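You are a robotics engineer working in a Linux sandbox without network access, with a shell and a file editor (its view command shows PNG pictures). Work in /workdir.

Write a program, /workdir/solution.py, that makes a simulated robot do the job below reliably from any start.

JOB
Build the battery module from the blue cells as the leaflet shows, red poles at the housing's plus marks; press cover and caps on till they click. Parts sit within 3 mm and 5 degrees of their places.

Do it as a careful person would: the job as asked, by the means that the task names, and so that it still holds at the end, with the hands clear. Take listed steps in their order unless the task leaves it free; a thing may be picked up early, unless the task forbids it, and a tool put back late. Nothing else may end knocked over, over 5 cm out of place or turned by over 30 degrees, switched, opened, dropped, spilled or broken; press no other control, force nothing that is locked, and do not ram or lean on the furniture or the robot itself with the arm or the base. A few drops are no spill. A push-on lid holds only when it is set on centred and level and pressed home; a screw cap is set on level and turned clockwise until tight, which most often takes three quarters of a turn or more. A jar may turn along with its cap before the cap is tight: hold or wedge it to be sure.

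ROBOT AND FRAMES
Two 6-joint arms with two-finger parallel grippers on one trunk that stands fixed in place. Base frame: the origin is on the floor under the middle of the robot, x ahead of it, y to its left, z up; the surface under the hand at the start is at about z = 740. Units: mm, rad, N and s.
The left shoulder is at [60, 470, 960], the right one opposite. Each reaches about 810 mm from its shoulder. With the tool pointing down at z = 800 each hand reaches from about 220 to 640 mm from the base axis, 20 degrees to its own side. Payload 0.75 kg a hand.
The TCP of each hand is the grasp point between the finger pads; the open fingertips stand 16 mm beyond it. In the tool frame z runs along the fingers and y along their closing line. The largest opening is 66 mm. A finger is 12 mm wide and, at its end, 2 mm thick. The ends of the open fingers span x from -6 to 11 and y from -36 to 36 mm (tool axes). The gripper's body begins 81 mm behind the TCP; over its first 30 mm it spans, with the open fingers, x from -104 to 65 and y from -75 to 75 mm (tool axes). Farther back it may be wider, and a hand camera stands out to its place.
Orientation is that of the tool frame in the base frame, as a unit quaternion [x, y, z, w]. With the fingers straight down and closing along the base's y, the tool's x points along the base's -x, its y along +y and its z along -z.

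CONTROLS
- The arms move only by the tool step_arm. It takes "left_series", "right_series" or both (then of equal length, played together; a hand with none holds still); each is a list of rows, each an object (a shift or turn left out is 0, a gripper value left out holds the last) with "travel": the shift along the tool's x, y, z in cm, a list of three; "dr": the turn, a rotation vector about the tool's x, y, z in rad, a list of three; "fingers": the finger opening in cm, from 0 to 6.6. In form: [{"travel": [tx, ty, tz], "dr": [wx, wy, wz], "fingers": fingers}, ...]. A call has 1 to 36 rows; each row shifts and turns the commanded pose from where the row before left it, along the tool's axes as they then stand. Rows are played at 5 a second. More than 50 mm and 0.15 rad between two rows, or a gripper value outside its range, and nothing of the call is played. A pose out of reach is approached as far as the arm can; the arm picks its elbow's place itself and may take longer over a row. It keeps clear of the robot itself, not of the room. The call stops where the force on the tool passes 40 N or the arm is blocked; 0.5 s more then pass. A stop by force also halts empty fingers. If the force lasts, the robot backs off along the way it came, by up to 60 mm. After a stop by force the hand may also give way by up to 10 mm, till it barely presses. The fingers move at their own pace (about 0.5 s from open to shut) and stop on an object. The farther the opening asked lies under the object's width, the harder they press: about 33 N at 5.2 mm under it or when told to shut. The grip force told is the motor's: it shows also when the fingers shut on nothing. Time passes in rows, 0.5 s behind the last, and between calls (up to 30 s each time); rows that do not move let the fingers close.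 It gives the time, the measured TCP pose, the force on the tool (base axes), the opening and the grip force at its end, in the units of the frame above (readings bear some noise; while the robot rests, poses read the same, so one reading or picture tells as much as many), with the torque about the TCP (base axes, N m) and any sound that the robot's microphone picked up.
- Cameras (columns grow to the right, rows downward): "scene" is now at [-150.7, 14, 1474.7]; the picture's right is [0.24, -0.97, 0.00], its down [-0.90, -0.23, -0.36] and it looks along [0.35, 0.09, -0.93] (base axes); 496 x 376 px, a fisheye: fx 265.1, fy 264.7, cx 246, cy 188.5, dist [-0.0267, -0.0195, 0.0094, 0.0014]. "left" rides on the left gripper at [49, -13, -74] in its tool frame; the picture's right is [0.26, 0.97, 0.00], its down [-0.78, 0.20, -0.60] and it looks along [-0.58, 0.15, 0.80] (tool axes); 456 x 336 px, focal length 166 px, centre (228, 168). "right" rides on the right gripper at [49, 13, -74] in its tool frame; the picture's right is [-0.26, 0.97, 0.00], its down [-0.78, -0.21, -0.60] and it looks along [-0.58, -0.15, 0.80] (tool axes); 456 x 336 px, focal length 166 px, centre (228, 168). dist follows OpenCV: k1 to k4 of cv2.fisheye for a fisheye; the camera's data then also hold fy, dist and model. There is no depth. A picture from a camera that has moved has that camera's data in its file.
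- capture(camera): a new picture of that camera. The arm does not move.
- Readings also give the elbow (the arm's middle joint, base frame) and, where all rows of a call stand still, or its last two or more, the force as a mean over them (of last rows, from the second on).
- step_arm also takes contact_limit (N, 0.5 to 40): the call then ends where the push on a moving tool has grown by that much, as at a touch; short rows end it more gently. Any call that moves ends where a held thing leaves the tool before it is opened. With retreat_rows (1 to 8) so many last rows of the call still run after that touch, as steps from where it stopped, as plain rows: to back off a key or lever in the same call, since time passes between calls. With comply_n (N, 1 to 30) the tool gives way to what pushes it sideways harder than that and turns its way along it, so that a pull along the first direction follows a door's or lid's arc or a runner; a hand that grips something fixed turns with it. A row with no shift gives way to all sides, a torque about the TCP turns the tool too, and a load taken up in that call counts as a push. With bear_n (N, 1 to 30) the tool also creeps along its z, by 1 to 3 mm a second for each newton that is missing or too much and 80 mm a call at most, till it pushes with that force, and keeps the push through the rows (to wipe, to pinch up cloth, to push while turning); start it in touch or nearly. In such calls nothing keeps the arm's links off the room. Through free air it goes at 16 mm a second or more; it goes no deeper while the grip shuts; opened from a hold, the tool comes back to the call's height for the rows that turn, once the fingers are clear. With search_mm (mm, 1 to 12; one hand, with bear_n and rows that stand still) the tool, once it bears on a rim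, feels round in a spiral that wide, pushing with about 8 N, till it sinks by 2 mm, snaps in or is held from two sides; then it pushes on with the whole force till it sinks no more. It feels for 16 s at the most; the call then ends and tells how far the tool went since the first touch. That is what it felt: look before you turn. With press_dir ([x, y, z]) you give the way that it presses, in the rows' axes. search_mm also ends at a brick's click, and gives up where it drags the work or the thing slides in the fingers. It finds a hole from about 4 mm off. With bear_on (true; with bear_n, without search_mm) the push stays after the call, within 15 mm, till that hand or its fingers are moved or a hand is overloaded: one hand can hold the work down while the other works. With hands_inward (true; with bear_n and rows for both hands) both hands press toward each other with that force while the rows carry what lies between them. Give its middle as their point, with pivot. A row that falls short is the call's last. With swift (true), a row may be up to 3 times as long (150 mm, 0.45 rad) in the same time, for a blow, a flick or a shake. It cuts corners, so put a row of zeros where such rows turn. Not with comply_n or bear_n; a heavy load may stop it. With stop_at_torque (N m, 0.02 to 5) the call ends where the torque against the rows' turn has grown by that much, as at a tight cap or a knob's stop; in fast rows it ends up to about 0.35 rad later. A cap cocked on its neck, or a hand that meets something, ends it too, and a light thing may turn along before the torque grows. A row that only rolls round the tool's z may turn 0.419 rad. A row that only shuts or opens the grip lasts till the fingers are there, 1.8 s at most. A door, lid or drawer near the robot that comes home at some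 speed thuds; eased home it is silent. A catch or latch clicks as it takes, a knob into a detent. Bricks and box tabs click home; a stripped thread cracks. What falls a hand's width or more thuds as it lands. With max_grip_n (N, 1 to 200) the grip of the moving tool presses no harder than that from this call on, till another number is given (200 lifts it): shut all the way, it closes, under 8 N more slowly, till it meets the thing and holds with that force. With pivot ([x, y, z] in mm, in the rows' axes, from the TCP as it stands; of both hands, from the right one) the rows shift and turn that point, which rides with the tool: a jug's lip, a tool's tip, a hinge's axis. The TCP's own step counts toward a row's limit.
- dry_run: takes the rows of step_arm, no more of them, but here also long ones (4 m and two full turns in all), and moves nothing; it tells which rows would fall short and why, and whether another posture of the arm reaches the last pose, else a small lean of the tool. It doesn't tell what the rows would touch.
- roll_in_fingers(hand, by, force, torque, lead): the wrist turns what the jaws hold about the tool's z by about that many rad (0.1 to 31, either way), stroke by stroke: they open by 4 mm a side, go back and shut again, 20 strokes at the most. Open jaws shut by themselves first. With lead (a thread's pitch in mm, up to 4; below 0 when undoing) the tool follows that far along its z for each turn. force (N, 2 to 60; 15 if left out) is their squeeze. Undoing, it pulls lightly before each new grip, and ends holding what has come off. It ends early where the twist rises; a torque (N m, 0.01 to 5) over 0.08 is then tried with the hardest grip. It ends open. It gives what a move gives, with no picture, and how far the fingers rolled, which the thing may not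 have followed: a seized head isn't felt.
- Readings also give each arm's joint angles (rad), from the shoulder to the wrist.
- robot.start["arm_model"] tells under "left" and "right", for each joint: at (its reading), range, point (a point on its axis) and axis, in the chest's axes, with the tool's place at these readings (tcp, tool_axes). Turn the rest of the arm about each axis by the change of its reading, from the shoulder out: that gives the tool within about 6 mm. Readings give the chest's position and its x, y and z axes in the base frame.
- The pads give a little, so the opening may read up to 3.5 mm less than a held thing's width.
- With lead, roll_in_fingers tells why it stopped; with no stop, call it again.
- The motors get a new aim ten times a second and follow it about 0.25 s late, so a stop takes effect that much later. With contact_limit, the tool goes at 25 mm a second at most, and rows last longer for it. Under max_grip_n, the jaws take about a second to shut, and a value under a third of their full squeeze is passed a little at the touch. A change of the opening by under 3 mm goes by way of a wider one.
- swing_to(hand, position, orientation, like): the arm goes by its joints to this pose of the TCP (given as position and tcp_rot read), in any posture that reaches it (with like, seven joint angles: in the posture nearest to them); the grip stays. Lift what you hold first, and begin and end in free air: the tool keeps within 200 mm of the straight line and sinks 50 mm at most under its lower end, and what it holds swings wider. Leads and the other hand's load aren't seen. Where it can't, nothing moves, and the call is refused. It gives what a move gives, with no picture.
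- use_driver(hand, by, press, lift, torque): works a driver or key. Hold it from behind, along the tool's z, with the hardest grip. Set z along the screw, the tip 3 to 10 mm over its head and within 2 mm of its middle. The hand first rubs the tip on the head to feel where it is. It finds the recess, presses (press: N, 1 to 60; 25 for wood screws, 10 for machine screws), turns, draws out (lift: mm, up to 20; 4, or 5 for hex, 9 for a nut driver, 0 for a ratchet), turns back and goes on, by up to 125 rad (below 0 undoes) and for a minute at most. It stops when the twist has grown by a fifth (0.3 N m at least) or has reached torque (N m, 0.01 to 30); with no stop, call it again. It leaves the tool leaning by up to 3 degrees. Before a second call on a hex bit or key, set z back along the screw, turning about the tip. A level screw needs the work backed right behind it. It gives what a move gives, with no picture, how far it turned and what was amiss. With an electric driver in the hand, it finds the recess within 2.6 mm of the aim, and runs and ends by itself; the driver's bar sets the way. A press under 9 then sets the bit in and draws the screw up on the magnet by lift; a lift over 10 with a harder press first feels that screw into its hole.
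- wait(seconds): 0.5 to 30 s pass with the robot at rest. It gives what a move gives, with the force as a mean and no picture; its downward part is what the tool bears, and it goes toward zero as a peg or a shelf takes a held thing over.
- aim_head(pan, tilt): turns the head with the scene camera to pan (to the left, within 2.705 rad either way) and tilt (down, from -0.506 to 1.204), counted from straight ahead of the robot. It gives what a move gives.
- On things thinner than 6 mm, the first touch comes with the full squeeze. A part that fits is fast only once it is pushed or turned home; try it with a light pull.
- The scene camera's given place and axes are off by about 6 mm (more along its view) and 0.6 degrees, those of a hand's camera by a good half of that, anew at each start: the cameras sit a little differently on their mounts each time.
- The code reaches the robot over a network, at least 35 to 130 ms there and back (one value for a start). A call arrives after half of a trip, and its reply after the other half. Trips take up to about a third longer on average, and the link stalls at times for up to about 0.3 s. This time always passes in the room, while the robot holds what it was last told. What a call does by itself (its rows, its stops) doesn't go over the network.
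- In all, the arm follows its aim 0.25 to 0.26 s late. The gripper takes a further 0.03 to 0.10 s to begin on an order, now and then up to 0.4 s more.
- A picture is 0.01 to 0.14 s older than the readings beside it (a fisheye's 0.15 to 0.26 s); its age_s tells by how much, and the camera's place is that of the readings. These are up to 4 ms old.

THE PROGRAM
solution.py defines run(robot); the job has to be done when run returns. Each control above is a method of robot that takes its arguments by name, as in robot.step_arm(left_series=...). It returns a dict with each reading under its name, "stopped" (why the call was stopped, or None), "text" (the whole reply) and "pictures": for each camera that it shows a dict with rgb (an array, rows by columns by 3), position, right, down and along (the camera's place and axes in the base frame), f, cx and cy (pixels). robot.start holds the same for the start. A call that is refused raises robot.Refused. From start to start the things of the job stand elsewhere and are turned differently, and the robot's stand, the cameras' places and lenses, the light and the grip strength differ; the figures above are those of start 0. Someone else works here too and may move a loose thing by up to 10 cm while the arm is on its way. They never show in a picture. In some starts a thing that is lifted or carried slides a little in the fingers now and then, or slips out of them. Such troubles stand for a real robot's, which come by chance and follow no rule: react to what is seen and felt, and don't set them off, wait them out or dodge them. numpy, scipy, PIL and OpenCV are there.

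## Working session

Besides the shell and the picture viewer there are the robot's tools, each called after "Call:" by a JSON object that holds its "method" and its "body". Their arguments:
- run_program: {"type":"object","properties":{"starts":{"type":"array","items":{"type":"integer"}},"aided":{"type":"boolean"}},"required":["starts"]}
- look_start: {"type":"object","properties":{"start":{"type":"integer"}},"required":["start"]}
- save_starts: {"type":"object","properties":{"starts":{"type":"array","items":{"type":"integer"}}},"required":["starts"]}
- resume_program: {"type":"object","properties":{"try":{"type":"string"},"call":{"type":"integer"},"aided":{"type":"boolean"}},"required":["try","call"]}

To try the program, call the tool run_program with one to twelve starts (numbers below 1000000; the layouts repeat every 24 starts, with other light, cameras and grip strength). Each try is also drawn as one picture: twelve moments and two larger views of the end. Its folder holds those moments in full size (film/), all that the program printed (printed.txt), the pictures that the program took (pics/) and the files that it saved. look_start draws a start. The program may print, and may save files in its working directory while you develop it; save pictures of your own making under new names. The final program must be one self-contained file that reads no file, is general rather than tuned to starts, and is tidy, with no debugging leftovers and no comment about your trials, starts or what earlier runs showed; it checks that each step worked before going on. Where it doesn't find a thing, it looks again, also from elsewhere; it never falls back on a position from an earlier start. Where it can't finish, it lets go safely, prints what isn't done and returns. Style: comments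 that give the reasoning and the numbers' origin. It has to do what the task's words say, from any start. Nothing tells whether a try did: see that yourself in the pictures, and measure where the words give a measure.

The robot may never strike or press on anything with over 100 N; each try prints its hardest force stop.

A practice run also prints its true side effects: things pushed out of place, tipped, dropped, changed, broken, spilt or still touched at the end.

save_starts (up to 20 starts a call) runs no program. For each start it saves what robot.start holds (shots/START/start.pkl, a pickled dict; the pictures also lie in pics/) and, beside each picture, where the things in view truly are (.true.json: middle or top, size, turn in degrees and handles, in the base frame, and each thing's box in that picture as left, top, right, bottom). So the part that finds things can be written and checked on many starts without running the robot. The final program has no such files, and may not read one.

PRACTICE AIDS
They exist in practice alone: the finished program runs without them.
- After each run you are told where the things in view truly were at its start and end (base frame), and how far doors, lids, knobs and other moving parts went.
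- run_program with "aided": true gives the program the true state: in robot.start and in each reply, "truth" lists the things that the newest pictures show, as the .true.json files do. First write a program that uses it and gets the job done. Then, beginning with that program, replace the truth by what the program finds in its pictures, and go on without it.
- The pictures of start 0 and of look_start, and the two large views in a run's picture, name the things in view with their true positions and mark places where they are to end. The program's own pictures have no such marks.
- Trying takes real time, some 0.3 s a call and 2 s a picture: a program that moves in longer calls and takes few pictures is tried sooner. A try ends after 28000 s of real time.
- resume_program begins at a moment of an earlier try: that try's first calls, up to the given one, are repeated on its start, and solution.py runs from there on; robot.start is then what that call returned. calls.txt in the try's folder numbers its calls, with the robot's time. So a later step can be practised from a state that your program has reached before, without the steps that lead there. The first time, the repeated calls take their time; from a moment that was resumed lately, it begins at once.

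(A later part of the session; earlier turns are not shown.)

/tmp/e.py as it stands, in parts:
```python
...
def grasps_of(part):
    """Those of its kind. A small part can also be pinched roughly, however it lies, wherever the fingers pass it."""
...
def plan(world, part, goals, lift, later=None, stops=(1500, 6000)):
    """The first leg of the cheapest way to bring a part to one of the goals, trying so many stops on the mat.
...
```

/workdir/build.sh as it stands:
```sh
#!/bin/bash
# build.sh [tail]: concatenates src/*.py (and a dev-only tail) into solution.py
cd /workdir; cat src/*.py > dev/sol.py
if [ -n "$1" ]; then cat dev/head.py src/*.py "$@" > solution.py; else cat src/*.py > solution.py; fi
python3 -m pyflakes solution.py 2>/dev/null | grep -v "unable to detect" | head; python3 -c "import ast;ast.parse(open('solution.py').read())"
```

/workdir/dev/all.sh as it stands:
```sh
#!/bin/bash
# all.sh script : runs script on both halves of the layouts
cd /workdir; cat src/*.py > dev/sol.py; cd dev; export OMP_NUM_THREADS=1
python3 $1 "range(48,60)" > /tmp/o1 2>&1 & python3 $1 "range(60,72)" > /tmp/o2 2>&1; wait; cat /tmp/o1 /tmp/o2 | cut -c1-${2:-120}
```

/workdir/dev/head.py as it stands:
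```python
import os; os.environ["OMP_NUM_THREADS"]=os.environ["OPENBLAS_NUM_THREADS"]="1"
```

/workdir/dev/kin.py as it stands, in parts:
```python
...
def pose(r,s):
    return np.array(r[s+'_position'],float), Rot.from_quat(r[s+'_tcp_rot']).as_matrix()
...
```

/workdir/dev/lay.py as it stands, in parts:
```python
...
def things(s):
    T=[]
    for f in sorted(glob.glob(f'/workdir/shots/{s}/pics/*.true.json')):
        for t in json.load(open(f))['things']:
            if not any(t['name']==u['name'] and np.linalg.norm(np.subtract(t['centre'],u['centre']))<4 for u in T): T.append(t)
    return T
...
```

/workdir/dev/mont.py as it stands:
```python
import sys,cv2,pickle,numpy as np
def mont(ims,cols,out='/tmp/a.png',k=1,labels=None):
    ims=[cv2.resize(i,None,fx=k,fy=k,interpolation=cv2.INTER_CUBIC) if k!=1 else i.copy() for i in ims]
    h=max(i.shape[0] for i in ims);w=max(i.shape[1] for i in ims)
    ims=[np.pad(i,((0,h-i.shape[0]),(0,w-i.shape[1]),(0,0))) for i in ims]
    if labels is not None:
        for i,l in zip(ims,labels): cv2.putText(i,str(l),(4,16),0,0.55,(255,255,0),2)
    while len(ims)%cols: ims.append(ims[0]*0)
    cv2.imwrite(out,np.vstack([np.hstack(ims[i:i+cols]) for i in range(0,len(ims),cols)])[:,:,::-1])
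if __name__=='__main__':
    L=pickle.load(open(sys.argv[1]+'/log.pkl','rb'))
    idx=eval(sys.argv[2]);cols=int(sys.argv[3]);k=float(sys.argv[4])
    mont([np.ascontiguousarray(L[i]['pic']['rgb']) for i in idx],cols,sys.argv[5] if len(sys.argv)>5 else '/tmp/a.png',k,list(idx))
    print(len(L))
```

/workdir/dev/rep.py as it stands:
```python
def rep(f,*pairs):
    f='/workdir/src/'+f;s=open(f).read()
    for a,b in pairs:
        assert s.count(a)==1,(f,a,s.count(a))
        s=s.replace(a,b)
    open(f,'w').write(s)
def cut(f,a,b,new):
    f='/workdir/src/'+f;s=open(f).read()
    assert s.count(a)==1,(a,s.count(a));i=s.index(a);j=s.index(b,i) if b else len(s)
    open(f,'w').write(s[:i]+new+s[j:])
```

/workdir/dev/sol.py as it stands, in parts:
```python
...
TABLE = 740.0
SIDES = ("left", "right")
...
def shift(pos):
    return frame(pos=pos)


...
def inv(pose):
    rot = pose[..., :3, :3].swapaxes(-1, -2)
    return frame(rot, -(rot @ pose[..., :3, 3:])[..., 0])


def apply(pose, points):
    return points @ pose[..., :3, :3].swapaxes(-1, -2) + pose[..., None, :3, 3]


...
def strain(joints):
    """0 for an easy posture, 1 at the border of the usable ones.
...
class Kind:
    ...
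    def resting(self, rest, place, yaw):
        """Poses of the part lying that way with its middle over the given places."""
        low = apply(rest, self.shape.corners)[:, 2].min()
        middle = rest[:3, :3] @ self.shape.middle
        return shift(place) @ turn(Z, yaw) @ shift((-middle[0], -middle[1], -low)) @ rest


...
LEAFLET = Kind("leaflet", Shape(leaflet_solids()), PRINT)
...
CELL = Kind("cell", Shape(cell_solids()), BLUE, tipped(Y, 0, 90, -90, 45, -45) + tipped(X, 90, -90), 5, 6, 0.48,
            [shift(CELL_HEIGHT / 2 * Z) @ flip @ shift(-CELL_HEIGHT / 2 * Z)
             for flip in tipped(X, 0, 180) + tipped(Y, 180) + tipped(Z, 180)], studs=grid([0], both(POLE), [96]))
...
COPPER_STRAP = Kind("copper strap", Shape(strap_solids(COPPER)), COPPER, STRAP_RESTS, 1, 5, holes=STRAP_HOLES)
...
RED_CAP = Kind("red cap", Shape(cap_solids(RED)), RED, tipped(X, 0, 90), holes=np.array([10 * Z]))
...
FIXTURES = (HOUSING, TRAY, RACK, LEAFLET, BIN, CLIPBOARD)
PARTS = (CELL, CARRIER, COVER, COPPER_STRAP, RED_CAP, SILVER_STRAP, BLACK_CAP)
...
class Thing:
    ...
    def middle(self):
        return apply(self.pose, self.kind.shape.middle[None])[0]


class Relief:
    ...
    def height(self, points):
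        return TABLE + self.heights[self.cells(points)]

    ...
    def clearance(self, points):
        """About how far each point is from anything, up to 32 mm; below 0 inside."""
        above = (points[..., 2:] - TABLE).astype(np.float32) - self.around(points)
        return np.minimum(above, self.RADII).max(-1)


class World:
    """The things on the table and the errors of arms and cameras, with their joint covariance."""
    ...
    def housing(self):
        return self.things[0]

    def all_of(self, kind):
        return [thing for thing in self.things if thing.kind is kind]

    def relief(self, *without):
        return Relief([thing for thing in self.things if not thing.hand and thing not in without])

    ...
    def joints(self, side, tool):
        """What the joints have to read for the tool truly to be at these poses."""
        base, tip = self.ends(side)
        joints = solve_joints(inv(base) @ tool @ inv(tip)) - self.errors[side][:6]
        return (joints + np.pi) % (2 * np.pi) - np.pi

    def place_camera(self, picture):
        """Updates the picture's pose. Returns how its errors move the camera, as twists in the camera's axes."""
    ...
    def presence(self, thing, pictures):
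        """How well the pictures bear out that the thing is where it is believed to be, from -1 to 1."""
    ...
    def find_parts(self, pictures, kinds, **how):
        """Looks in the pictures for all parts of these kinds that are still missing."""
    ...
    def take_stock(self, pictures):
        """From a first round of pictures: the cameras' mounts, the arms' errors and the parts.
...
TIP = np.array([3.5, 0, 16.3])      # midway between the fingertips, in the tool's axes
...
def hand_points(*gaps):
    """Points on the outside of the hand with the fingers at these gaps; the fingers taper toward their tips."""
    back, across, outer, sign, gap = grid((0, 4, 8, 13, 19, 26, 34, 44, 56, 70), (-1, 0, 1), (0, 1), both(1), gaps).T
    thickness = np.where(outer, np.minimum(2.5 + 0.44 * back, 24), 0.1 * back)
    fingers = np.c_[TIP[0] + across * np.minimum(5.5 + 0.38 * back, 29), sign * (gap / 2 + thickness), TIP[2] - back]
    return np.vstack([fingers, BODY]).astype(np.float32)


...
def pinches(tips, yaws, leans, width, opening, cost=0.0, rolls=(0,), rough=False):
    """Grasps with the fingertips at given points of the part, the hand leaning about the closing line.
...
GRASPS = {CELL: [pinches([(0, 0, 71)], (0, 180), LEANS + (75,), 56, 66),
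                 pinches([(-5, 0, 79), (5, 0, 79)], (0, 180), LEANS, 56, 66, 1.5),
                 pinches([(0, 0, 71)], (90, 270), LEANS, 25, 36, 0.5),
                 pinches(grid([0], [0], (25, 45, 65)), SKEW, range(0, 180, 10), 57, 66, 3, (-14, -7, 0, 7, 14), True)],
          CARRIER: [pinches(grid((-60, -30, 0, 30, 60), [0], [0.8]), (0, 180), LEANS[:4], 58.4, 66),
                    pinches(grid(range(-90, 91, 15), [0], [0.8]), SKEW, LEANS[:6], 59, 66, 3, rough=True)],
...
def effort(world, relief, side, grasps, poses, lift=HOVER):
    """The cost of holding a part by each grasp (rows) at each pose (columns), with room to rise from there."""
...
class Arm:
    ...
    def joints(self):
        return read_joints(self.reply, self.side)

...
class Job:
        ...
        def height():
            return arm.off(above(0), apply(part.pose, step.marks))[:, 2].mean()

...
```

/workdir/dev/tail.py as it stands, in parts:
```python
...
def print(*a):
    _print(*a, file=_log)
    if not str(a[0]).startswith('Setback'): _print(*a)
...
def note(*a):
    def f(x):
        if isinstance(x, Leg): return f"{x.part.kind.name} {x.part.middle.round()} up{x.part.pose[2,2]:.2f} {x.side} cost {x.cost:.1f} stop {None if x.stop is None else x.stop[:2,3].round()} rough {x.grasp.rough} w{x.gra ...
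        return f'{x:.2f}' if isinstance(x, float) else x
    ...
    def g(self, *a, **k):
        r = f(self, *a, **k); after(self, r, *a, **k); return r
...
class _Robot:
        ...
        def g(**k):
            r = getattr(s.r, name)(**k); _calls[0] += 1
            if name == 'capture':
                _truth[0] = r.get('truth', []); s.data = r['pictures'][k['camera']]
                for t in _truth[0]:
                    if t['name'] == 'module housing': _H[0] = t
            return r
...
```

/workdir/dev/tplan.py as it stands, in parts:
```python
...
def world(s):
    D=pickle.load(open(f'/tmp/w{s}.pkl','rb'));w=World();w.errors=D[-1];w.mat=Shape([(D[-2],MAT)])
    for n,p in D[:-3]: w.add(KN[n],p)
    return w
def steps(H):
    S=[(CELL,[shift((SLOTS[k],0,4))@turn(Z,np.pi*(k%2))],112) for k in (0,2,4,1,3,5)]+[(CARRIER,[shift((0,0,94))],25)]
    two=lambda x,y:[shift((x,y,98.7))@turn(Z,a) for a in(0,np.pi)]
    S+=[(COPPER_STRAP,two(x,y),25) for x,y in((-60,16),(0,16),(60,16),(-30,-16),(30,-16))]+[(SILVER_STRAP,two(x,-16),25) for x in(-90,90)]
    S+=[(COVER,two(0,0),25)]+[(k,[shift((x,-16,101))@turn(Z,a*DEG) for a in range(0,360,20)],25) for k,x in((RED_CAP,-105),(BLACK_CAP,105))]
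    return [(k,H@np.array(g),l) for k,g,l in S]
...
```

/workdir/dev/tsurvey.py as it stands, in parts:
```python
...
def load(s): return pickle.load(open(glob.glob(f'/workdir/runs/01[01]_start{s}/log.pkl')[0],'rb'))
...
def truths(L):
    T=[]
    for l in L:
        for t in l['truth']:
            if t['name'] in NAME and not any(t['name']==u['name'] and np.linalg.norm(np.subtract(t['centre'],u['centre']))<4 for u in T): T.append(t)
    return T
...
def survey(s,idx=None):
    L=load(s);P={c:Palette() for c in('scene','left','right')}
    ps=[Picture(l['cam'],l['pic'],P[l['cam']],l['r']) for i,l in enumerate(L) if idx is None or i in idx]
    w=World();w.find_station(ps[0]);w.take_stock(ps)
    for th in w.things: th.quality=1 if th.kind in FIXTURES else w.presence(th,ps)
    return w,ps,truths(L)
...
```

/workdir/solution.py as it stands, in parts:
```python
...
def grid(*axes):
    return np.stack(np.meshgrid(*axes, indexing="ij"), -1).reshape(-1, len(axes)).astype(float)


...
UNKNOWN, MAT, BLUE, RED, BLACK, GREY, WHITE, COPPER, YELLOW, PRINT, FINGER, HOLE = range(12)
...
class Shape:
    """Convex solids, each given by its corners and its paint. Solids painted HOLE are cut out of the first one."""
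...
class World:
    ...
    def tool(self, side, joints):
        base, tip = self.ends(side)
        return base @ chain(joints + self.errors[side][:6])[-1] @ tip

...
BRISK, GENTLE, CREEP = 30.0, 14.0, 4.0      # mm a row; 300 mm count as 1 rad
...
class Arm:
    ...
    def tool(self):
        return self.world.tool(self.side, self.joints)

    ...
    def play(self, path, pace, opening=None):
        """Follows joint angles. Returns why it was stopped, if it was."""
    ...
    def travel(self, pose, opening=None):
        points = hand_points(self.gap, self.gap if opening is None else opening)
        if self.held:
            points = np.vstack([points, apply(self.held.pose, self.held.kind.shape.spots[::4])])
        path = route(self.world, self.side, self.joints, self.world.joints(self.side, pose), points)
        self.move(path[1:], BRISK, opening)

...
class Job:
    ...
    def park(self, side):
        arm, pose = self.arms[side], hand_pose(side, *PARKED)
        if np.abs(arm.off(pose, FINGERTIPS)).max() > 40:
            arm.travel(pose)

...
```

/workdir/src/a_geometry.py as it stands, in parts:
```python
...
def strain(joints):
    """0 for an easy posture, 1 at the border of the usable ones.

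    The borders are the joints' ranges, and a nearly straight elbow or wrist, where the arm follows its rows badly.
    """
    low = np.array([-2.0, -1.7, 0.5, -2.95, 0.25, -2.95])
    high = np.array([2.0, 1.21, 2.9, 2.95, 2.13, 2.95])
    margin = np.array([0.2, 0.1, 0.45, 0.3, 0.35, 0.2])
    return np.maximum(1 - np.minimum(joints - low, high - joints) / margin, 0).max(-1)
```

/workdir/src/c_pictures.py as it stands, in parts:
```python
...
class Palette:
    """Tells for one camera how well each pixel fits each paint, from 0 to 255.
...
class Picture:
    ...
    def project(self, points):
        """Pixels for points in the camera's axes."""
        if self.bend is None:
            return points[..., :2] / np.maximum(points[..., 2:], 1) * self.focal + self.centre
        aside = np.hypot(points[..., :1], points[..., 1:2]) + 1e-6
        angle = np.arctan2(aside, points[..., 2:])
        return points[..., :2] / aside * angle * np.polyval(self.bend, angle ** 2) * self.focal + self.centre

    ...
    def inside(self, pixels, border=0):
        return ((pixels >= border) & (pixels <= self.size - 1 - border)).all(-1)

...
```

```bash
cd /workdir/dev && sed -i "s#f='/workdir/src/'+f;#f='/workdir/src/'+f.replace('.py','')+'.py';#" rep.py && PYTHONPATH=. python3 /tmp/e.py && sed -i 's/cost {x.cost:.1f} stop/cost {x.cost:.1f} home {x.home} stop/' tail.py && cd .. && ./build.sh dev/tail.py; cat /workdir/dev/tlook.py /workdir/dev/tplan.py
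```

```text
import sys,time
from snap import *
# offline: every saved look again with World.measure; prints the ones that fail or are far off
fs=[f for pat in sys.argv[1].split(',') for f in sorted(glob.glob(f'/workdir/runs/{pat}/snap*.pkl'))][::int(sys.argv[2]) if len(sys.argv)>2 else 1]
R=[]
for f in fs:
    s,w,p,part=load(f);e0=error(s,w,p,part)[1];seen=[];ob=w.observe
    w.observe=lambda p:(seen.append(ob(p)),seen[-1])[1]
    t=time.time();ok=w.measure(part,p);q,e=error(s,w,p,part);pr=w.presence(part,[p])
    R.append((part.kind.name,bool(part.hand),ok,e,time.time()-t))
    if not ok or np.abs(e).max()>3 or len(seen)>1: print(f[-15:-4],part.kind.name,part.hand,ok,'e0',e0,'e',e,'ag',np.array([a.get(part,-1) for a in seen])*10,'pr %.2f'%pr,flush=True)
for k in sorted({r[:2] for r in R}):
    E=np.array([r[3] for r in R if r[:2]==k and r[2] and np.abs(r[3]).max()<6]);print(k,len(E),'mean',E.mean(0),'sd',E.std(0))
print('time',np.mean([r[4] for r in R]))
from tsurvey import *
KN={k.name:k for k in FIXTURES+PARTS}
def world(s):
    D=pickle.load(open(f'/tmp/w{s}.pkl','rb'));w=World();w.errors=D[-1];w.mat=Shape([(D[-2],MAT)])
    for n,p in D[:-3]: w.add(KN[n],p)
    return w
def steps(H):
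    S=[(CELL,[shift((SLOTS[k],0,4))@turn(Z,np.pi*(k%2))],112) for k in (0,2,4,1,3,5)]+[(CARRIER,[shift((0,0,94))],25)]
    two=lambda x,y:[shift((x,y,98.7))@turn(Z,a) for a in(0,np.pi)]
    S+=[(COPPER_STRAP,two(x,y),25) for x,y in((-60,16),(0,16),(60,16),(-30,-16),(30,-16))]+[(SILVER_STRAP,two(x,-16),25) for x in(-90,90)]
    S+=[(COVER,two(0,0),25)]+[(k,[shift((x,-16,101))@turn(Z,a*DEG) for a in range(0,360,20)],25) for k,x in((RED_CAP,-105),(BLACK_CAP,105))]
    return [(k,H@np.array(g),l) for k,g,l in S]
def tag(l):
    g=l.grasp.poses[0]
    return l.side[0]+('%d'%round(np.degrees(np.arccos(np.clip(-g[2,2],-1,1)))) if l.stop is None else '')+('~' if l.grasp.rough else "x" if abs(g[0,1])>.9 and 'cap' not in l.part.kind.name else '')
if __name__=='__main__':
  for s in eval(sys.argv[1]):
    w=world(s);H=w.all_of(HOUSING)[0].pose;t0=time.time();o=[];S=steps(H)
    module=[Thing(k,g[0],None) for k,g,l in S]
    for part in sorted([t for t in w.things if t.kind in PARTS and t.kind is not CELL],key=lambda t:t.kind in SMALL):
        later=Relief([t for t in w.things if t is not part and t.kind is not CELL and (t.kind is not CARRIER)]+module)
        c=min(effort(w,later,side,g,part.pose[None]).min() for side in SIDES for g in GRASPS[part.kind])
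        if c>9:
            k,goals,lift=[x for x in S if x[0] is part.kind][0]
            l=plan(w,[part],goals,lift,Relief([t for t in w.things if t is not part]+module))
            o.append(f'[{k.name}{part.middle[:2].round()} {c:.0f} {tag(l)}:{l.cost:.0f}'+('!!]' if l.cost>=HOPELESS else ']'))
            if l.cost<HOPELESS: part.pose=l.stop
    for kind,goals,lift in S:
        parts=[t for t in w.all_of(kind) if not t.built_in];txt=''
        if not parts: o.append('none');continue
        for leg in range(5):
            l=plan(w,parts,goals,lift);part=l.part
            if leg==0: c0=l.cost;p0=part.middle
            txt+=tag(l)
            if l.stop is None or l.cost>=HOPELESS: break
            part.pose=l.stop;parts=[part]
        part.pose=goals[0];part.built_in=True
        o.append(f'{txt}' + (f':{c0:.0f}' if c0>15 else '')+(f'!!{kind.name}{p0.round()}' if c0>=HOPELESS else ''))
    print(s,H[:2,3].round(),'%.0fs'%(time.time()-t0),' '.join(o),flush=True)
```

```bash
cd /workdir/dev && python3 - <<'E'
s=open('tsurvey.py').read()
s=s.replace("w.take_stock(ps)\n","w.take_stock(ps);n=len(w.things);w.find_parts(ps,PARTS,unusual=True)\n    if len(w.things)>n: print('  late',[(t.kind.name,t.middle.round(),round(w.presence(t,ps),2)) for t in w.things[n:]])\n")
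open('tsurvey.py','w').write(s)
E
cd /workdir; time dev/all.sh tsurvey.py 150
```

```text
48 25s n=17 gauge [0.7 4.5 0. ] -0.5 scale 0.9991 med 0.5 minq 0.47
49 24s n=17 gauge [1.6 2.7 0. ] -0.4 scale 0.9999 med 0.6 minq 0.55
50 25s n=17 gauge [2.2 5.  0. ] -0.0 scale 1.0002 med 0.4 minq 0.66
51 28s n=17 gauge [2.  0.8 0. ] 0.1 scale 1.0014 med 0.7 minq 0.55
52 27s n=17 gauge [-4.1  3.9  0. ] -0.3 scale 1.0004 med 0.6 minq 0.63
53 26s n=17 gauge [0.6 7.2 0. ] -0.4 scale 1.0004 med 0.5 minq 0.58
54 25s n=17 gauge [ 4.8 -4.7  0. ] 0.2 scale 0.9995 med 0.6 minq 0.52
55 27s n=17 gauge [14.3  2.7  0. ] -0.3 scale 1.0005 med 0.6 minq 0.52
56 23s n=17 gauge [-0.8 -5.3  0. ] 0.4 scale 1.0002 med 0.5 minq 0.57
57 28s n=17 gauge [ 2.4 -0.6  0. ] 0.4 scale 1.0004 med 0.6 minq 0.54
58 25s n=17 gauge [-4.3  3.9  0. ] -0.4 scale 1.0015 med 0.8 minq 0.64
59 26s n=17 gauge [3.  3.1 0. ] 0.1 scale 1.0008 med 0.5 minq 0.53
60 23s n=17 gauge [3.2 1.  0. ] -0.0 scale 0.9989 med 0.7 minq 0.45
61 27s n=17 gauge [-0.3  0.7  0. ] -0.5 scale 0.9999 med 0.5 minq 0.54
62 24s n=17 gauge [6.3 3.1 0. ] -0.1 scale 1.0003 med 0.6 minq 0.53
63 25s n=17 gauge [5.3 6.6 0. ] -0.2 scale 1.0012 med 0.8 minq 0.53
64 24s n=17 gauge [10.4  2.1  0. ] -0.3 scale 1.0003 med 0.5 minq 0.53
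65 27s n=17 gauge [11.1 -1.6  0. ] -0.1 scale 0.9993 med 0.6 minq 0.51
66 30s n=17 gauge [-3.3  6.1  0. ] -0.1 scale 1.0011 med 0.5 minq 0.51
67 24s n=17 gauge [ 7.7 -4.3  0. ] 0.5 scale 1.0000 med 0.6 minq 0.53
68 22s n=17 gauge [8.7 4.8 0. ] -0.3 scale 0.9999 med 0.5 minq 0.57
69 27s n=17 gauge [8.9 8.1 0. ] -0.3 scale 1.0004 med 0.6 minq 0.53
70 24s n=17 gauge [-0.1 -0.7  0. ] -0.1 scale 1.0006 med 0.8 minq 0.51
71 27s n=16 gauge [ 2.2 -5.8  0. ] 0.1 scale 1.0014 med 0.7 minq 0.68 
    MISS copper strap [359.0, -111.0, 745.0]
real	5m11.943s
user	10m7.855s
sys	0m4.396s
```

```bash
cd /workdir/dev && cat > t10.py <<'E'
from tsurvey import *
s=int(sys.argv[1]);spot=np.array(eval(sys.argv[2]),float)
L=load(s);P={c:Palette() for c in('scene','left','right')}
ps=[Picture(l['cam'],l['pic'],P[l['cam']],l['r']) for l in L]
w=World();w.errors=pickle.load(open(f'/tmp/w{s}.pkl','rb'))[-1]
ims=[];lab=[]
for i,p in enumerate(ps):
    w.place_camera(p);c=apply(inv(p.pose),spot[None]);u=p.project(c)[0]
    if c[0,2]>20 and p.inside(u): ims+=[cv2.getRectSubPix(np.ascontiguousarray(p.rgb),(110,110),tuple(map(float,u)))];lab+=[i]
mont(ims,5,k=2.2,labels=lab)
print([(t['name'],t['centre'],t['yaw'],t['tilt']) for t in truths(L) if np.linalg.norm(t['centre']-spot)<120])
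E
python3 t10.py 71 "(361,-116,745)"
```

```text
[('busbar carrier', [335.0, -109.0, 756.0], -90.0, 14), ('copper strap', [359.0, -111.0, 745.0], 92.0, 0), ('red pole cap', [406.0, -184.0, 750.0], 109.0, 0), ('black pole cap', [277.0, -121.0, 750.0], 81.0, 0)]
```

View /tmp/a.png

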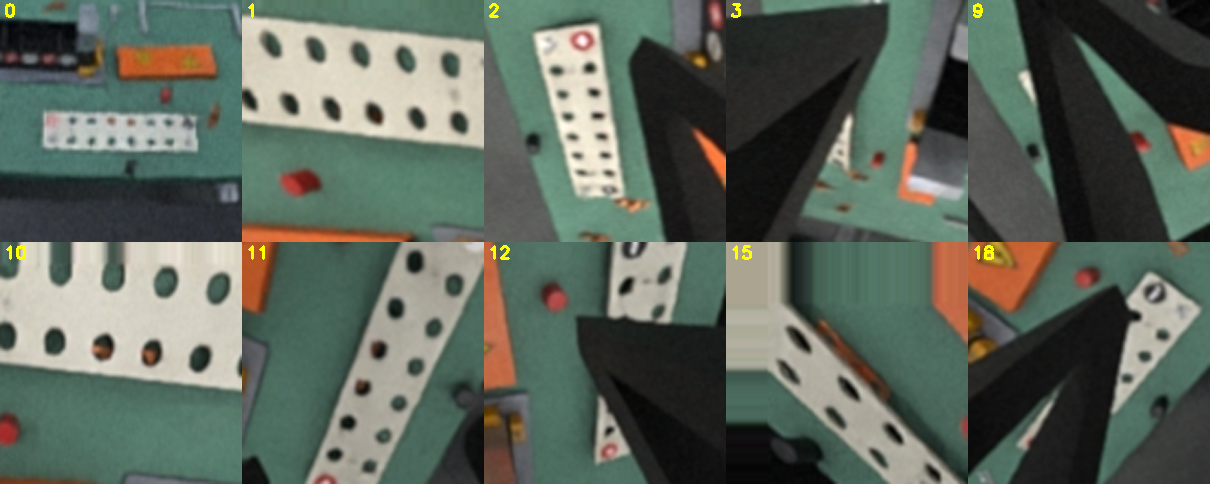

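```bash
cd /workdir/dev && python3 - <<'E'
s=open('tplan.py').read()
s=s.replace("for g in GRASPS[part.kind])\n        if c>9:","for g in GRASPS[part.kind] if not g.rough)\n        if c>=6:").replace("plan(w,[part],goals","plan(w,part,goals").replace("l=plan(w,parts,goals,lift);part=l.part","part=min(parts,key=lambda p:plan(w,p,goals,lift,stops=()).cost);l=plan(w,part,goals,lift)").replace("if l.stop is None else '')","if l.home else '' if l.stop is not None else '?')").replace("f'[{k.name}{part.middle[:2].round()} {c:.0f}","f'[{k.name[:3]}{part.middle[:2].round().astype(int)} {c:.0f}")
open('tplan.py','w').write(s)
E
cd /workdir; time dev/all.sh tplan.py 230
cat > dev/tcover.py <<'E'
from tplan import *
w=world(50);H0=w.housing.pose.copy();w.errors={k:v*0 for k,v in w.errors.items()};fix=[(t,t.pose.copy()) for t in w.things if t.kind in FIXTURES];rng=np.random.default_rng(1)
for hx,hy in eval(sys.argv[1]):
    w.things=[t for t,_ in fix];d=shift((hx-H0[0,3],hy-H0[1,3],0))
    for t,p in fix:t.pose=d@p
    w.things+=[Thing(k,g[0],None) for k,g,l in steps(w.housing.pose)[:14]];rel=w.relief();print(hx,hy,'leaflet',w.all_of(LEAFLET)[0].pose[:2,3].round())
    for dx in (150,120,95,80,68):
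        o=''
        for kind,rest in ((RED_CAP,0),(RED_CAP,1),(COPPER_STRAP,0)):
            for dy in (180,120,60,0,-60,-120,-180):
                part=Thing(kind,kind.resting(kind.rests[rest],(hx+dx,hy+dy,TABLE),rng.uniform(0,6.3) if kind is RED_CAP or dx>80 else 1.57),None)
                c=min(effort(w,rel,side,g,part.pose[None]).min(initial=999) for g in grasps_of(part) for side in SIDES);o+='%4.0f'%c
            o+=' |'
        print('%4d'%dx,o,flush=True)
E
cd dev; export OMP_NUM_THREADS=1; python3 tcover.py "[(435,50),(485,0)]" > /tmp/o1 & python3 tcover.py "[(535,0),(535,150)]"; wait; cat /tmp/o1
```

```text
48 [436. 105.] 13s l12 l0 l12 l0 l12 lxl12 r30 l0 l12 l12 r38 r30 l45 r12 r38 l22 r22
49 [487.  53.] 15s [cop[572  91] 173 l~:9] l12 l22 l30 l22 l30 lr22 r30 l12 l30 r30 r45 r30 l0 lxr12 r30 l0 r22
50 [487. -45.] 14s r55 l38 lr12 l38 lxr22 l~lr0:18 r12 r30 r22 r12 r30x r12x l38 r45 r12 r38 r22
51 [487. 151.] 15s [sil[585  79] 179 l~:8] l12 l0 l12 l0 l0 l30 r?:25 l12 l30 l30 rxl12 rxl12 l0 l22 rl0 l22 l22
52 [431.   4.] 13s l12 l22 l30 l0 l22 lr12 r0 r30 r12 r12 r30x r12x l12 l38 r22 r38 r22
53 [486. -43.] 15s [red[610 -44] 161 r:7] l22 l38 r12x l30 lr22 lr12 r12 r30 r22 r12 r22 r12 r45 r38x r22 l22 r38
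54 [490.  45.] 12s [car[600 -59] 288 r~:12] l12 l22 l30 l12 l22 l~lr22:19 r30 l12 r45 r30 r38 r30 l12 r12 r38 l38 r22
55 [449.   3.] 14s [sil[539  94] 112 lx:6] l12 l22 l45x l0 l~r38:17 l~lr12:18 rr12 l30x r22 r12 r22 r12 l12 r12 r22 l0 r0
56 [484.  45.] 13s l12 l22 l30 l12 l22 lr22 l0 l12x r45 r30 r38 r30 rxl12 r12 r38 l0 l38
57 [487. -51.] 17s [cop[608 -16] 184 r~:14] l22 l38 lr12 l38 lr12 lxr12 r12 l30 r22 r12 r38x r22 l22 r12 r12 l22 lr0
58 [531.   4.] 14s [cov[660 -92] 295 r~:10] l22 l45x lr38x l30 lr38 l~lr30:24 rl30 l30 r45 r38x r45x r22 rxl12 r12 r38 l22 r55
59 [488. -47.] 23s [cop[ 609 -120] 140 r~:9] [cop[575  17] 179 l~:133!!] l22 l38 lr12 l30 lr22 lxr12 r12 r30 r22 r12 r22 l~:133!!copper strap[575.  17. 745.] rxl12 r12 r12 l22 r22
60 [488. -49.] 18s r38 l45x lr12 l30 lr22 lr12 r12 r38 r22 r12 r22 r38x l12 r22 r22 l22 lr0
61 [484.   1.] 36s [red[575  44] 156 l~:145!!] l12 l30 r38 l22 l30 lr22 r30 l22 r30 r22 l12 r22 r45 r12 r30 l~:159!!red cap[575.  44. 750.] r22
62 [441.   3.] 14s [cop[ 694 -304] 169 r~:10] l12 l22 l45x l12 l30 l38 r12 l12 r22 r12 l12 l38x l0 rxr12 r12 l38 r22
63 [440. 107.] 15s [cop[545  49] 168 l~:7] l12 l0 l12 l0 l0 l~ll22:19 r30 l12 l12 r30 l12x r22 l12 l12 r38 l22 l22
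64 [445.  52.] 17s [cop[554 -41] 152 r~:9] [red[523   9] 152 l:7] [sil[562 113] 127 lx:6] l12 l12 l22 l0 l12 ll30 r22 l12 r30 r12 r30 r22 l12 r12 r22 l0 r0
65 [496. -52.] 14s [sil[613 -42] 222 r~:10] l22 l38 lr12 l30 r38 l~rr12:16 r12 r30 r22 r12 r38x r0 l12 r12 r12 r38 r0
66 [482. -44.] 19s [cop[608 -31] 152 r~:10] l22 l38 lr12 l30 lxr22 l~lr12 r12 l22 r22 r12 r12 r12x l12 r12 r12 rl22 r55
67 [492. -54.] 14s [cop[579 -81] 173 r~:10] l22 l38 lr12 l30 lr22 lr12 r12 r30 r22 r12 r22 r38x l12 r12 r22 l22 r22
68 [444. 105.] 14s [sil[543  50] 163 lx:5] l12 l0 l12 l0 l0 l~ll12:18 r30 l12 l30x r30 r38 r45x l12 l12 r30 l22 l22
69 [494. 158.] 19s [sil[588 114] 203 l:6] l12 l0 l12 l0 l0 l12 rll0:16 l12 l12 rxl12 rxl12 rxl12 l12 rxl12 rl12 l22 l22
70 [485. -51.] 14s r45 l38 lr12 lr30 lr22 l~rr12:18 r22 r30 r22 r12 r22 r30 r30 r12 r12 l22 r0
71 [487.  44.] 23s [cop[604  -8] 159 rx:149!!] l12 l22 l30 l30 ll30 l~r22 l22 rxl12 r38 r30 l~:161!!copper strap[604.  -8. 745.] none l12 r22 r30 rl0 r22
535 0 leaflet [804. -50.]
 150    1   4 155 294 155   4   1 | 114   7 212 299 299   4   2 |   2   4 155 298 155   4   1 |
 120    1   4 152 198 154   3   1 |   2   5 155 198 299   5   4 |   1   4 154 198 154   3   1 |
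  95    1   3 155 154 155   1   0 | 154   5 160 155 156   4   3 |   2   3 155 154 155   2   1 |
  80    2   1 155 154 155   1   0 | 155   3 174 154 161   2   2 |   2   3 155 154 155   2   2 |
  68    3   4 154 154 154   2   0 | 155   4 157 156 154 118   2 |   3   4 154 154 154   3   1 |
535 150 leaflet [804. 100.]
 150    0   0   2   4 153 234 234 |   2   2   2 251 159 234 239 |   1   2   2   4 155 239 234 |
 120    0   2   5 130 154 154 118 |   2   3   7 154 171 299 118 |   1   2   5 130 154 154 118 |
  95    0   1   6 154 154 153   4 |   2   2 152 156 154 158 116 |   1   1   6 154 154 154   4 |
  80    0   1   8 154 154 153   3 |   2   4 154 154 156 156   3 |   1   1   8 154 154 153   3 |
  68    0   2 127 154 154 154   3 |   2   3 154 155 154 156   3 |   1   3 127 154 154 154   3 |
435 50 leaflet [704.  -0.]
 150    0   0   0   2   3   1   0 |   2   2   2   3   5   2   2 |   1   1   1   1   3   2   1 |
 120    0   0   2   2   5   1   0 |   2   2   2   3   7   2   2 |   0   1   2   3   5   2   1 |
  95    0   0   3   6   5   0   0 |   2   2   3 120 154   4   2 |   2   1   3   6   5   1   1 |
  80    0   0   2   7   4   1   0 |   5   2   3 143   4   2   2 |   1   1   2 130   4   1   0 |
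  68    0   0   2   7 117   2   0 |   4   3   3 155 154   4   2 |   1   1   3   9 117   3   0 |
485 0 leaflet [754. -50.]
 150    0   1   3 154   3   1   0 |   3   2   3 154   3   5   2 |   1   2   3 154   3   2   1 |
 120    0   1   7 154   7   1   0 |   2   3 157 157   7   2   2 |   1   2   7 154 118   2   1 |
  95    0   1   6 155   6   1   0 |   2   2 154 155   6   4   2 |   1   1   6 153   6   2   1 |
  80    1   1  11 154  11   1   0 |   2   4 155 154 155   2   2 |   1   1  11 154  11   1   1 |
  68    0   2 153 154 153   2   0 |   2   3 154 154 154   4   2 |   1   3 154 154 153   3   1 |
real	3m37.212s
user	6m29.074s
sys	0m4.279s
```

```bash
cd /workdir
cd dev && cat > t11.py <<'E'
from tplan import *
for s,xy in ((59,(575,17)),(61,(575,44)),(71,(604,-8))):
    w=world(s);part=min(w.things,key=lambda t:np.linalg.norm(t.middle[:2]-xy));H=w.housing.middle
    print(s,part.kind.name,part.middle,'yaw',np.degrees(np.arctan2(part.pose[1,0],part.pose[0,0])).round(),'H',H,[(t.kind.name,t.middle.round()) for t in w.things if t is not part and np.linalg.norm(t.middle-part.middle)<200])
    for label,rel in (('all',w.relief(part)),('no cells',w.relief(part,*w.all_of(CELL)))):
      for side in SIDES:
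        g=grasps_of(part)[-1];c=effort(w,rel,side,g,part.pose[None])[:,0];k=c.argmin();T=part.pose@g.poses[k];P=hand_points(g.width,g.opening);W=apply(T,P);room=rel.clearance(W);back=TIP[2]-P[:,2]
        tight=(5+.15*back-room)/(6+.09*back);j=tight.argmax()
        print('  ',label,side,'%.0f'%c[k],'n<100',(c<100).sum(),'strain %.2f %.2f'%(strain(w.joints(side,T)),strain(w.joints(side,shift(45*Z)@T))),w.joints(side,T),'tight %.2f'%tight[j],P[j],W[j].round(),room[j],'z',T[:3,2],'roll %.2f'%T[2,1])
E
OMP_NUM_THREADS=1 python3 t11.py | cut -c1-260
```

```text
59 copper strap [575.26  16.74 745.  ] yaw -92.0 H [488.06 -47.07 789.56] [('housing', array([488., -47., 790.])), ('cell', array([682., 162., 791.])), ('copper strap', array([ 609., -120.,  745.]))]
   all left 124 n<100 0 strain 1.09 0.40 [-0.55  1.22  0.73 -0.9   0.85  1.94] tight 1.03 [-17. -50. -73.] [514.  78. 806.] 4.0 z [ 0.07 -0.73 -0.68] roll 0.34
   all right 153 n<100 0 strain 1.03 0.49 [ 0.63  1.21  0.7   0.69  0.71 -1.62] tight 1.21 [-23.28  36.5  -39.7 ] [522.  -2. 793.] 0.0 z [ 0.19  0.67 -0.72] roll -0.34
   no cells left 124 n<100 0 strain 1.09 0.40 [-0.55  1.22  0.73 -0.9   0.85  1.94] tight 1.03 [-17. -50. -73.] [514.  78. 806.] 4.0 z [ 0.07 -0.73 -0.68] roll 0.34
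   no cells right 153 n<100 0 strain 1.03 0.49 [ 0.63  1.21  0.7   0.69  0.71 -1.62] tight 1.21 [-23.28  36.5  -39.7 ] [522.  -2. 793.] 0.0 z [ 0.19  0.67 -0.72] roll -0.34
61 red cap [575.05  43.87 749.71] yaw 22.0 H [484.1    0.51 789.59] [('housing', array([484.,   1., 790.])), ('cell', array([538., 148., 783.]))]
   all left 140 n<100 0 strain 1.21 0.97 [-0.7   1.23  0.53  0.01  1.04 -2.5 ] tight 1.10 [-45.  22. -92.] [521. 108. 831.] 4.0 z [ 0.23 -0.23 -0.95] roll -0.17
   all right 154 n<100 0 strain 1.21 1.30 [ 0.81  1.19  0.84 -0.19  0.29 -2.99] tight 4.58 [ -95.   22. -137.] [463. -95. 776.] -62.694714 z [ 0.53  0.52 -0.67] roll 0.00
   no cells left 9 n<100 1 strain 0.97 0.62 [-0.57  1.21  0.66 -0.53  0.96 -2.66] tight 0.87 [-17.   37.5 -98. ] [529.  96. 847.] 8.0 z [ 0.05 -0.56 -0.83] roll 0.34
   no cells right 154 n<100 0 strain 1.21 1.30 [ 0.81  1.19  0.84 -0.19  0.29 -2.99] tight 4.58 [ -95.   22. -137.] [463. -95. 776.] -62.694714 z [ 0.53  0.52 -0.67] roll 0.00
71 copper strap [603.89  -8.45 744.89] yaw -64.0 H [487.36  44.39 789.27] [('housing', array([487.,  44., 789.])), ('cell', array([596., 173., 790.])), ('silver strap', array([ 591., -115.,  745.]))]
   all left 145 n<100 0 strain 1.22 0.54 [-0.68  1.23  0.68 -0.33  0.55  0.09] tight 1.12 [  63.   24. -100.] [525.  88. 788.] 4.0 z [ 0.41 -0.56 -0.72] roll -0.34
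   all right 147 n<100 0 strain 0.98 0.85 [0.61 1.21 0.68 0.45 0.66 2.89] tight 1.19 [-118.   22.  -92.] [ 506. -137.  759.] 2.4574642 z [ 0.33  0.51 -0.8 ] roll -0.17
   no cells left 145 n<100 0 strain 1.22 0.54 [-0.68  1.23  0.68 -0.33  0.55  0.09] tight 1.12 [  63.   24. -100.] [525.  88. 788.] 4.0 z [ 0.41 -0.56 -0.72] roll -0.34
   no cells right 147 n<100 0 strain 0.98 0.85 [0.61 1.21 0.68 0.45 0.66 2.89] tight 1.19 [-118.   22.  -92.] [ 506. -137.  759.] 2.4574642 z [ 0.33  0.51 -0.8 ] roll -0.17
```

```bash
cd /workdir && python3 - <<'E'
import pickle,glob
f=glob.glob('shots/*/start.pkl')[0];s=pickle.load(open(f,'rb'));print(s['arm_model']['left'])
E
cat > dev/exp_limit.py <<'E'


def run(robot):
    job = Job(robot); w = job.world
    w.mat = Shape([(grid((200, 900), (-600, 700), (735, 739)), MAT)])
    for side in SIDES: job.park(side)
    arm = job.arms['right']
    q = np.array([-0.05, 0.9, 0.9, 0.3, 0.5, 0.])
    arm.travel(w.tool('right', q))
    for j2, j3 in ((1.15, .6), (1.2, .55), (1.215, .5), (1.23, .45), (1.24, .42), (1.25, .4), (1.27, .38)):
        t = np.array([-0.05, j2, j3, 0.3, 0.5, 0.])
        arm.play(np.array([[-0.05, j2 - .07, j3 + .05, 0.3, 0.5, 0.]]), GENTLE)
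        r = arm.play(t[None], GENTLE)
        print(j2, j3, (arm.joints - t).round(3), arm.aim.round(3), r, arm.tool[:3, 3].round(), [k for k in arm.reply if k not in robot.start and k not in ('text', 'stopped')])
E
cat src/*.py dev/exp_limit.py > solution.py
```

```text
{'at': [0.71, 0.14451, 0.0, 1.46992, 0.00192, 1.5495, 0.70633], 'range': [[-3.05433, 3.05433], [-1.81514, 1.22173], [0.0, 0.0], [0.03491, 3.10669], [-3.05433, 3.05433], [-1.8326, 2.19911], [-3.05433, 3.05433]], 'point': [[60.0, 470.0, -48.0], [60.0, 470.0, 0.0], [60.0, 470.0, 0.0], [137.4, 403.4, 288.3], [289.0, 273.2, 279.6], [364.7, 208.1, 275.2], [362.8, 209.4, 170.5]], 'axis': [[0.0, 0.0, -1.0], [0.6518, 0.7584, 0.0], [0.0, 0.0, 0.0], [0.6518, 0.7584, 0.0], [-0.7576, 0.6512, 0.0436], [0.6518, 0.7584, -0.0019], [0.0181, -0.0131, 0.9998]], 'slides': [False, False, False, False, False, False, False], 'tcp': [361.2, 210.7, 75.5], 'tool_axes': [[-0.9998, 0.0027, 0.0174], [0.0029, 0.9999, 0.013], [-0.0173, 0.0131, -0.9998]]}
```

Call:
{"method": "run_program", "body": {"starts": [3], "aided": true}}

```text
start 3: the program ran to its end; ended at 40 s after 17 calls; force stops 0; side effects: none; picture: runs/017_start3/film.png
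truly, at the start (base frame, mm): blue cell middle [352.0, 292.0, 791.0], turned 132.0 degrees; blue cell middle [395.0, 455.0, 797.0], turned -90.0 degrees; blue cell middle [322.0, 602.0, 791.0], turned -141.0 degrees; blue cell middle [602.0, 336.0, 791.0], turned -34.0 degrees; blue cell middle [477.0, 423.0, 797.0], turned -63.0 degrees; blue cell middle [653.0, 535.0, 791.0], turned 112.0 degrees; busbar carrier middle [581.0, -122.0, 761.0], turned 83.0 degrees; copper strap middle [616.0, 152.0, 745.0], turned 92.0 degrees; copper strap middle [328.0, 35.0, 745.0], turned 33.0 degrees; copper strap middle [465.0, -300.0, 745.0], turned 136.0 degrees; copper strap middle [339.0, -144.0, 745.0], turned -62.0 degrees; copper strap middle [544.0, -116.0, 745.0], turned -81.0 degrees; silver strap middle [358.0, -79.0, 745.0], turned -50.0 degrees; busbar cover middle [464.0, -119.0, 748.0], turned -83.0 degrees; black pole cap middle [607.0, 250.0, 750.0], turned 33.0 degrees; module housing middle [485.0, 150.0, 793.0], turned -90.0 degrees
truly, at the end (base frame, mm): blue cell middle [352.0, 292.0, 791.0], turned 132.0 degrees; blue cell middle [395.0, 455.0, 797.0], turned -90.0 degrees; blue cell middle [322.0, 602.0, 791.0], turned -141.0 degrees; blue cell middle [602.0, 336.0, 791.0], turned -34.0 degrees; blue cell middle [477.0, 423.0, 797.0], turned -63.0 degrees; blue cell middle [653.0, 535.0, 791.0], turned 112.0 degrees; busbar carrier middle [581.0, -122.0, 761.0], turned 83.0 degrees; copper strap middle [616.0, 152.0, 745.0], turned 92.0 degrees; copper strap middle [328.0, 35.0, 745.0], turned 33.0 degrees; silver strap middle [358.0, -79.0, 745.0], turned -50.0 degrees; busbar cover middle [464.0, -119.0, 748.0], turned -83.0 degrees; black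 pole cap middle [607.0, 250.0, 750.0], turned 33.0 degrees; parts bin middle [845.0, -290.0, 802.0], turned -88.0 degrees
1.15 0.6 [-0.001  0.004 -0.003  0.012 -0.006 -0.01 ] [-0.045  1.137  0.582  0.302  0.493 -0.005] None [ 811. -479.  853.] ["right joints allow a turn about the tool's z of"]
1.2 0.55 [-0.001  0.003 -0.004  0.002 -0.001  0.003] [-0.047  1.187  0.532  0.302  0.493 -0.005] None [ 813. -480.  838.] ["right joints allow a turn about the tool's z of"]
1.215 0.5 [ 0.001 -0.002  0.008  0.002 -0.01   0.   ] [-0.047  1.202  0.482  0.302  0.494 -0.005] None [ 820. -479.  849.] ["right joints allow a turn about the tool's z of"]
1.23 0.45 [-0.001 -0.008 -0.003  0.005 -0.01  -0.005] [-0.053  1.217  0.432  0.302  0.493 -0.005] None [ 828. -481.  871.] ["right joints allow a turn about the tool's z of"]
1.24 0.42 [ 0.001 -0.022  0.013  0.007 -0.013 -0.007] [-0.047  1.227  0.402  0.302  0.493 -0.005] None [ 830. -479.  881.] ["right joints allow a turn about the tool's z of"]
1.25 0.4 [-0.001 -0.03   0.033  0.021 -0.029 -0.021] [-0.053  1.237  0.382  0.302  0.493 -0.005] None [ 832. -481.  882.] ["right joints allow a turn about the tool's z of"]
1.27 0.38 [-0.001 -0.05   0.055  0.025 -0.034 -0.023] [-0.047  1.257  0.362  0.302  0.493 -0.005] None [ 832. -481.  882.] ['right hand out of reach, approached as far as the arm can', "right joints allow a turn about the tool's z of"]
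```

```bash
cd /workdir && sed -i 's/high = np.array(\[2.0, 1.21, /high = np.array([2.0, 1.217, /' src/a_geometry.py && ./build.sh dev/tail.py && cd dev && cat > t12.py <<'E'
from tplan import *
def exact(rel,W):
    o=grid(np.arange(-14,15),np.arange(-14,15));d=np.hypot(*o.T);h=rel.height(W[:,None,:2]+o)
    r=np.hypot(d,np.maximum(W[:,None,2]-h,0));return r.min(1)
for s,xy,side in ((59,(575,17),'left'),(61,(575,44),'left'),(71,(604,-8),'right')):
    w=world(s);part=min(w.things,key=lambda t:np.linalg.norm(t.middle[:2]-xy));rel=w.relief(part,*w.all_of(CELL));print(s,w.errors[side][:9].round(3)*1e2)
    g=pinches([(0,0,3.3)],range(0,360,4),range(0,61,3),15,25,3,(-27,-20,-14,-7,0,7,14,20,27),True);T=shift((*part.middle[:2],TABLE))@g.poses
    q=w.joints(side,T);st=np.maximum(strain(q),strain(w.joints(side,shift(45*Z)@T)));P=hand_points(25);P=P[P[:,2]<-10]
    ok=np.flatnonzero(st<1);c=rel.clearance(apply(T[ok],P)).min(1);ok=ok[c>=2];res=[]
    for k in ok:
        W=apply(T[k],P);r=exact(rel,W);res.append((r.min(),k,P[r.argmin()],W[r.argmin()]))
    res.sort(key=lambda r:-r[0]);print(len(res))
    for r,k,p,x in res[:40:5]:print('  %.1f'%r,'st %.2f'%st[k],q[k],'z',T[k,:3,2],'roll %.2f'%T[k,2,1],p,x.round())
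E
OMP_NUM_THREADS=1 python3 t12.py | cut -c1-200
```

```text
59 [  0.4  -0.9   0.4  -1.3  -0.8  -1.5 158.4 227.1  68.6]
25
  5.6 st 0.78 [-0.55  1.19  0.82 -1.04  0.8   2.03] z [ 0.1  -0.77 -0.63] roll 0.34 [  3.5  -34.36 -27.7 ] [539.  53. 765.]
  5.0 st 0.76 [-0.69  1.19  0.64 -0.15  0.87  2.63] z [ 0.26 -0.37 -0.89] roll 0.34 [-72.  22. -92.] [473.  38. 830.]
  4.0 st 0.42 [-0.67  1.14  0.76 -0.27  0.76  2.59] z [ 0.26 -0.44 -0.86] roll 0.45 [-72. -22. -92.] [475.  75. 814.]
  3.7 st 0.70 [-0.66  1.19  0.66 -0.3   0.86  2.61] z [ 0.21 -0.44 -0.87] roll 0.45 [-45.  22. -92.] [506.  41. 843.]
  3.0 st 0.98 [-0.59  1.21  0.67 -0.63  0.84  0.34] z [ 0.13 -0.62 -0.77] roll -0.45 [ 45. -24. -79.] [517.  74. 815.]
61 [   2.3   -0.4    0.3   -4.7    1.5    5.3 -200.1 -169.6   34.3]
111
  12.3 st 0.74 [-0.53  1.19  0.75 -0.73  0.91 -2.54] z [ 0.04 -0.66 -0.75] roll 0.45 [-14.92 -29.96 -17.7 ] [583.  91. 752.]
  8.1 st 0.82 [-0.52  1.2   0.75 -0.79  0.92 -2.44] z [ 0.02 -0.69 -0.72] roll 0.45 [-17.   62.5 -73. ] [514.  83. 832.]
  7.0 st 0.70 [-0.76  1.18  0.64  0.21  0.95  2.33] z [ 0.35 -0.14 -0.93] roll 0.12 [-17.  -37.5 -98. ] [520.  97. 840.]
  6.1 st 0.44 [-0.52  1.16  0.86 -0.94  0.81  0.85] z [ 0.09 -0.74 -0.66] roll -0.45 [ 17.  -62.5 -98. ] [511. 102. 846.]
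  5.9 st 0.77 [-0.6   1.19  0.65 -0.41  0.92  0.66] z [ 0.12 -0.5  -0.86] roll -0.12 [ 17. -50. -98.] [511.  87. 844.]
  5.3 st 0.87 [-0.61  1.2   0.63 -0.36  0.97 -2.52] z [ 0.1  -0.46 -0.88] roll 0.12 [-17.  50. -98.] [511.  88. 844.]
  5.0 st 0.71 [-0.73  1.18  0.64  0.14  0.92 -0.98] z [ 0.34 -0.18 -0.92] roll -0.24 [ 17.  50. -98.] [518. 110. 836.]
  5.0 st 0.92 [-0.51  1.21  0.76 -0.91  0.9   0.84] z [ 0.04 -0.75 -0.66] roll -0.45 [ 17.  -62.5 -73. ] [516.  87. 830.]
71 [  2.6  -0.5   0.3  -9.7   0.2  -2.8 239.4  12.   18.2]
15
  5.0 st 0.73 [ 0.66  1.19  0.7   0.22  0.64 -2.69] z [ 0.4   0.42 -0.81] roll -0.34 [-72.  22. -92.] [502. -79. 794.]
  3.6 st 0.99 [ 0.7   1.22  0.64 -0.03  0.65  0.45] z [ 0.5   0.33 -0.8 ] roll 0.12 [ 63. -24. -79.] [523. -76. 786.]
  3.0 st 0.90 [0.57 1.21 0.72 0.76 0.64 2.7 ] z [ 0.27  0.63 -0.73] roll -0.34 [-118.   22.  -92.] [ 505. -136.  749.]
```

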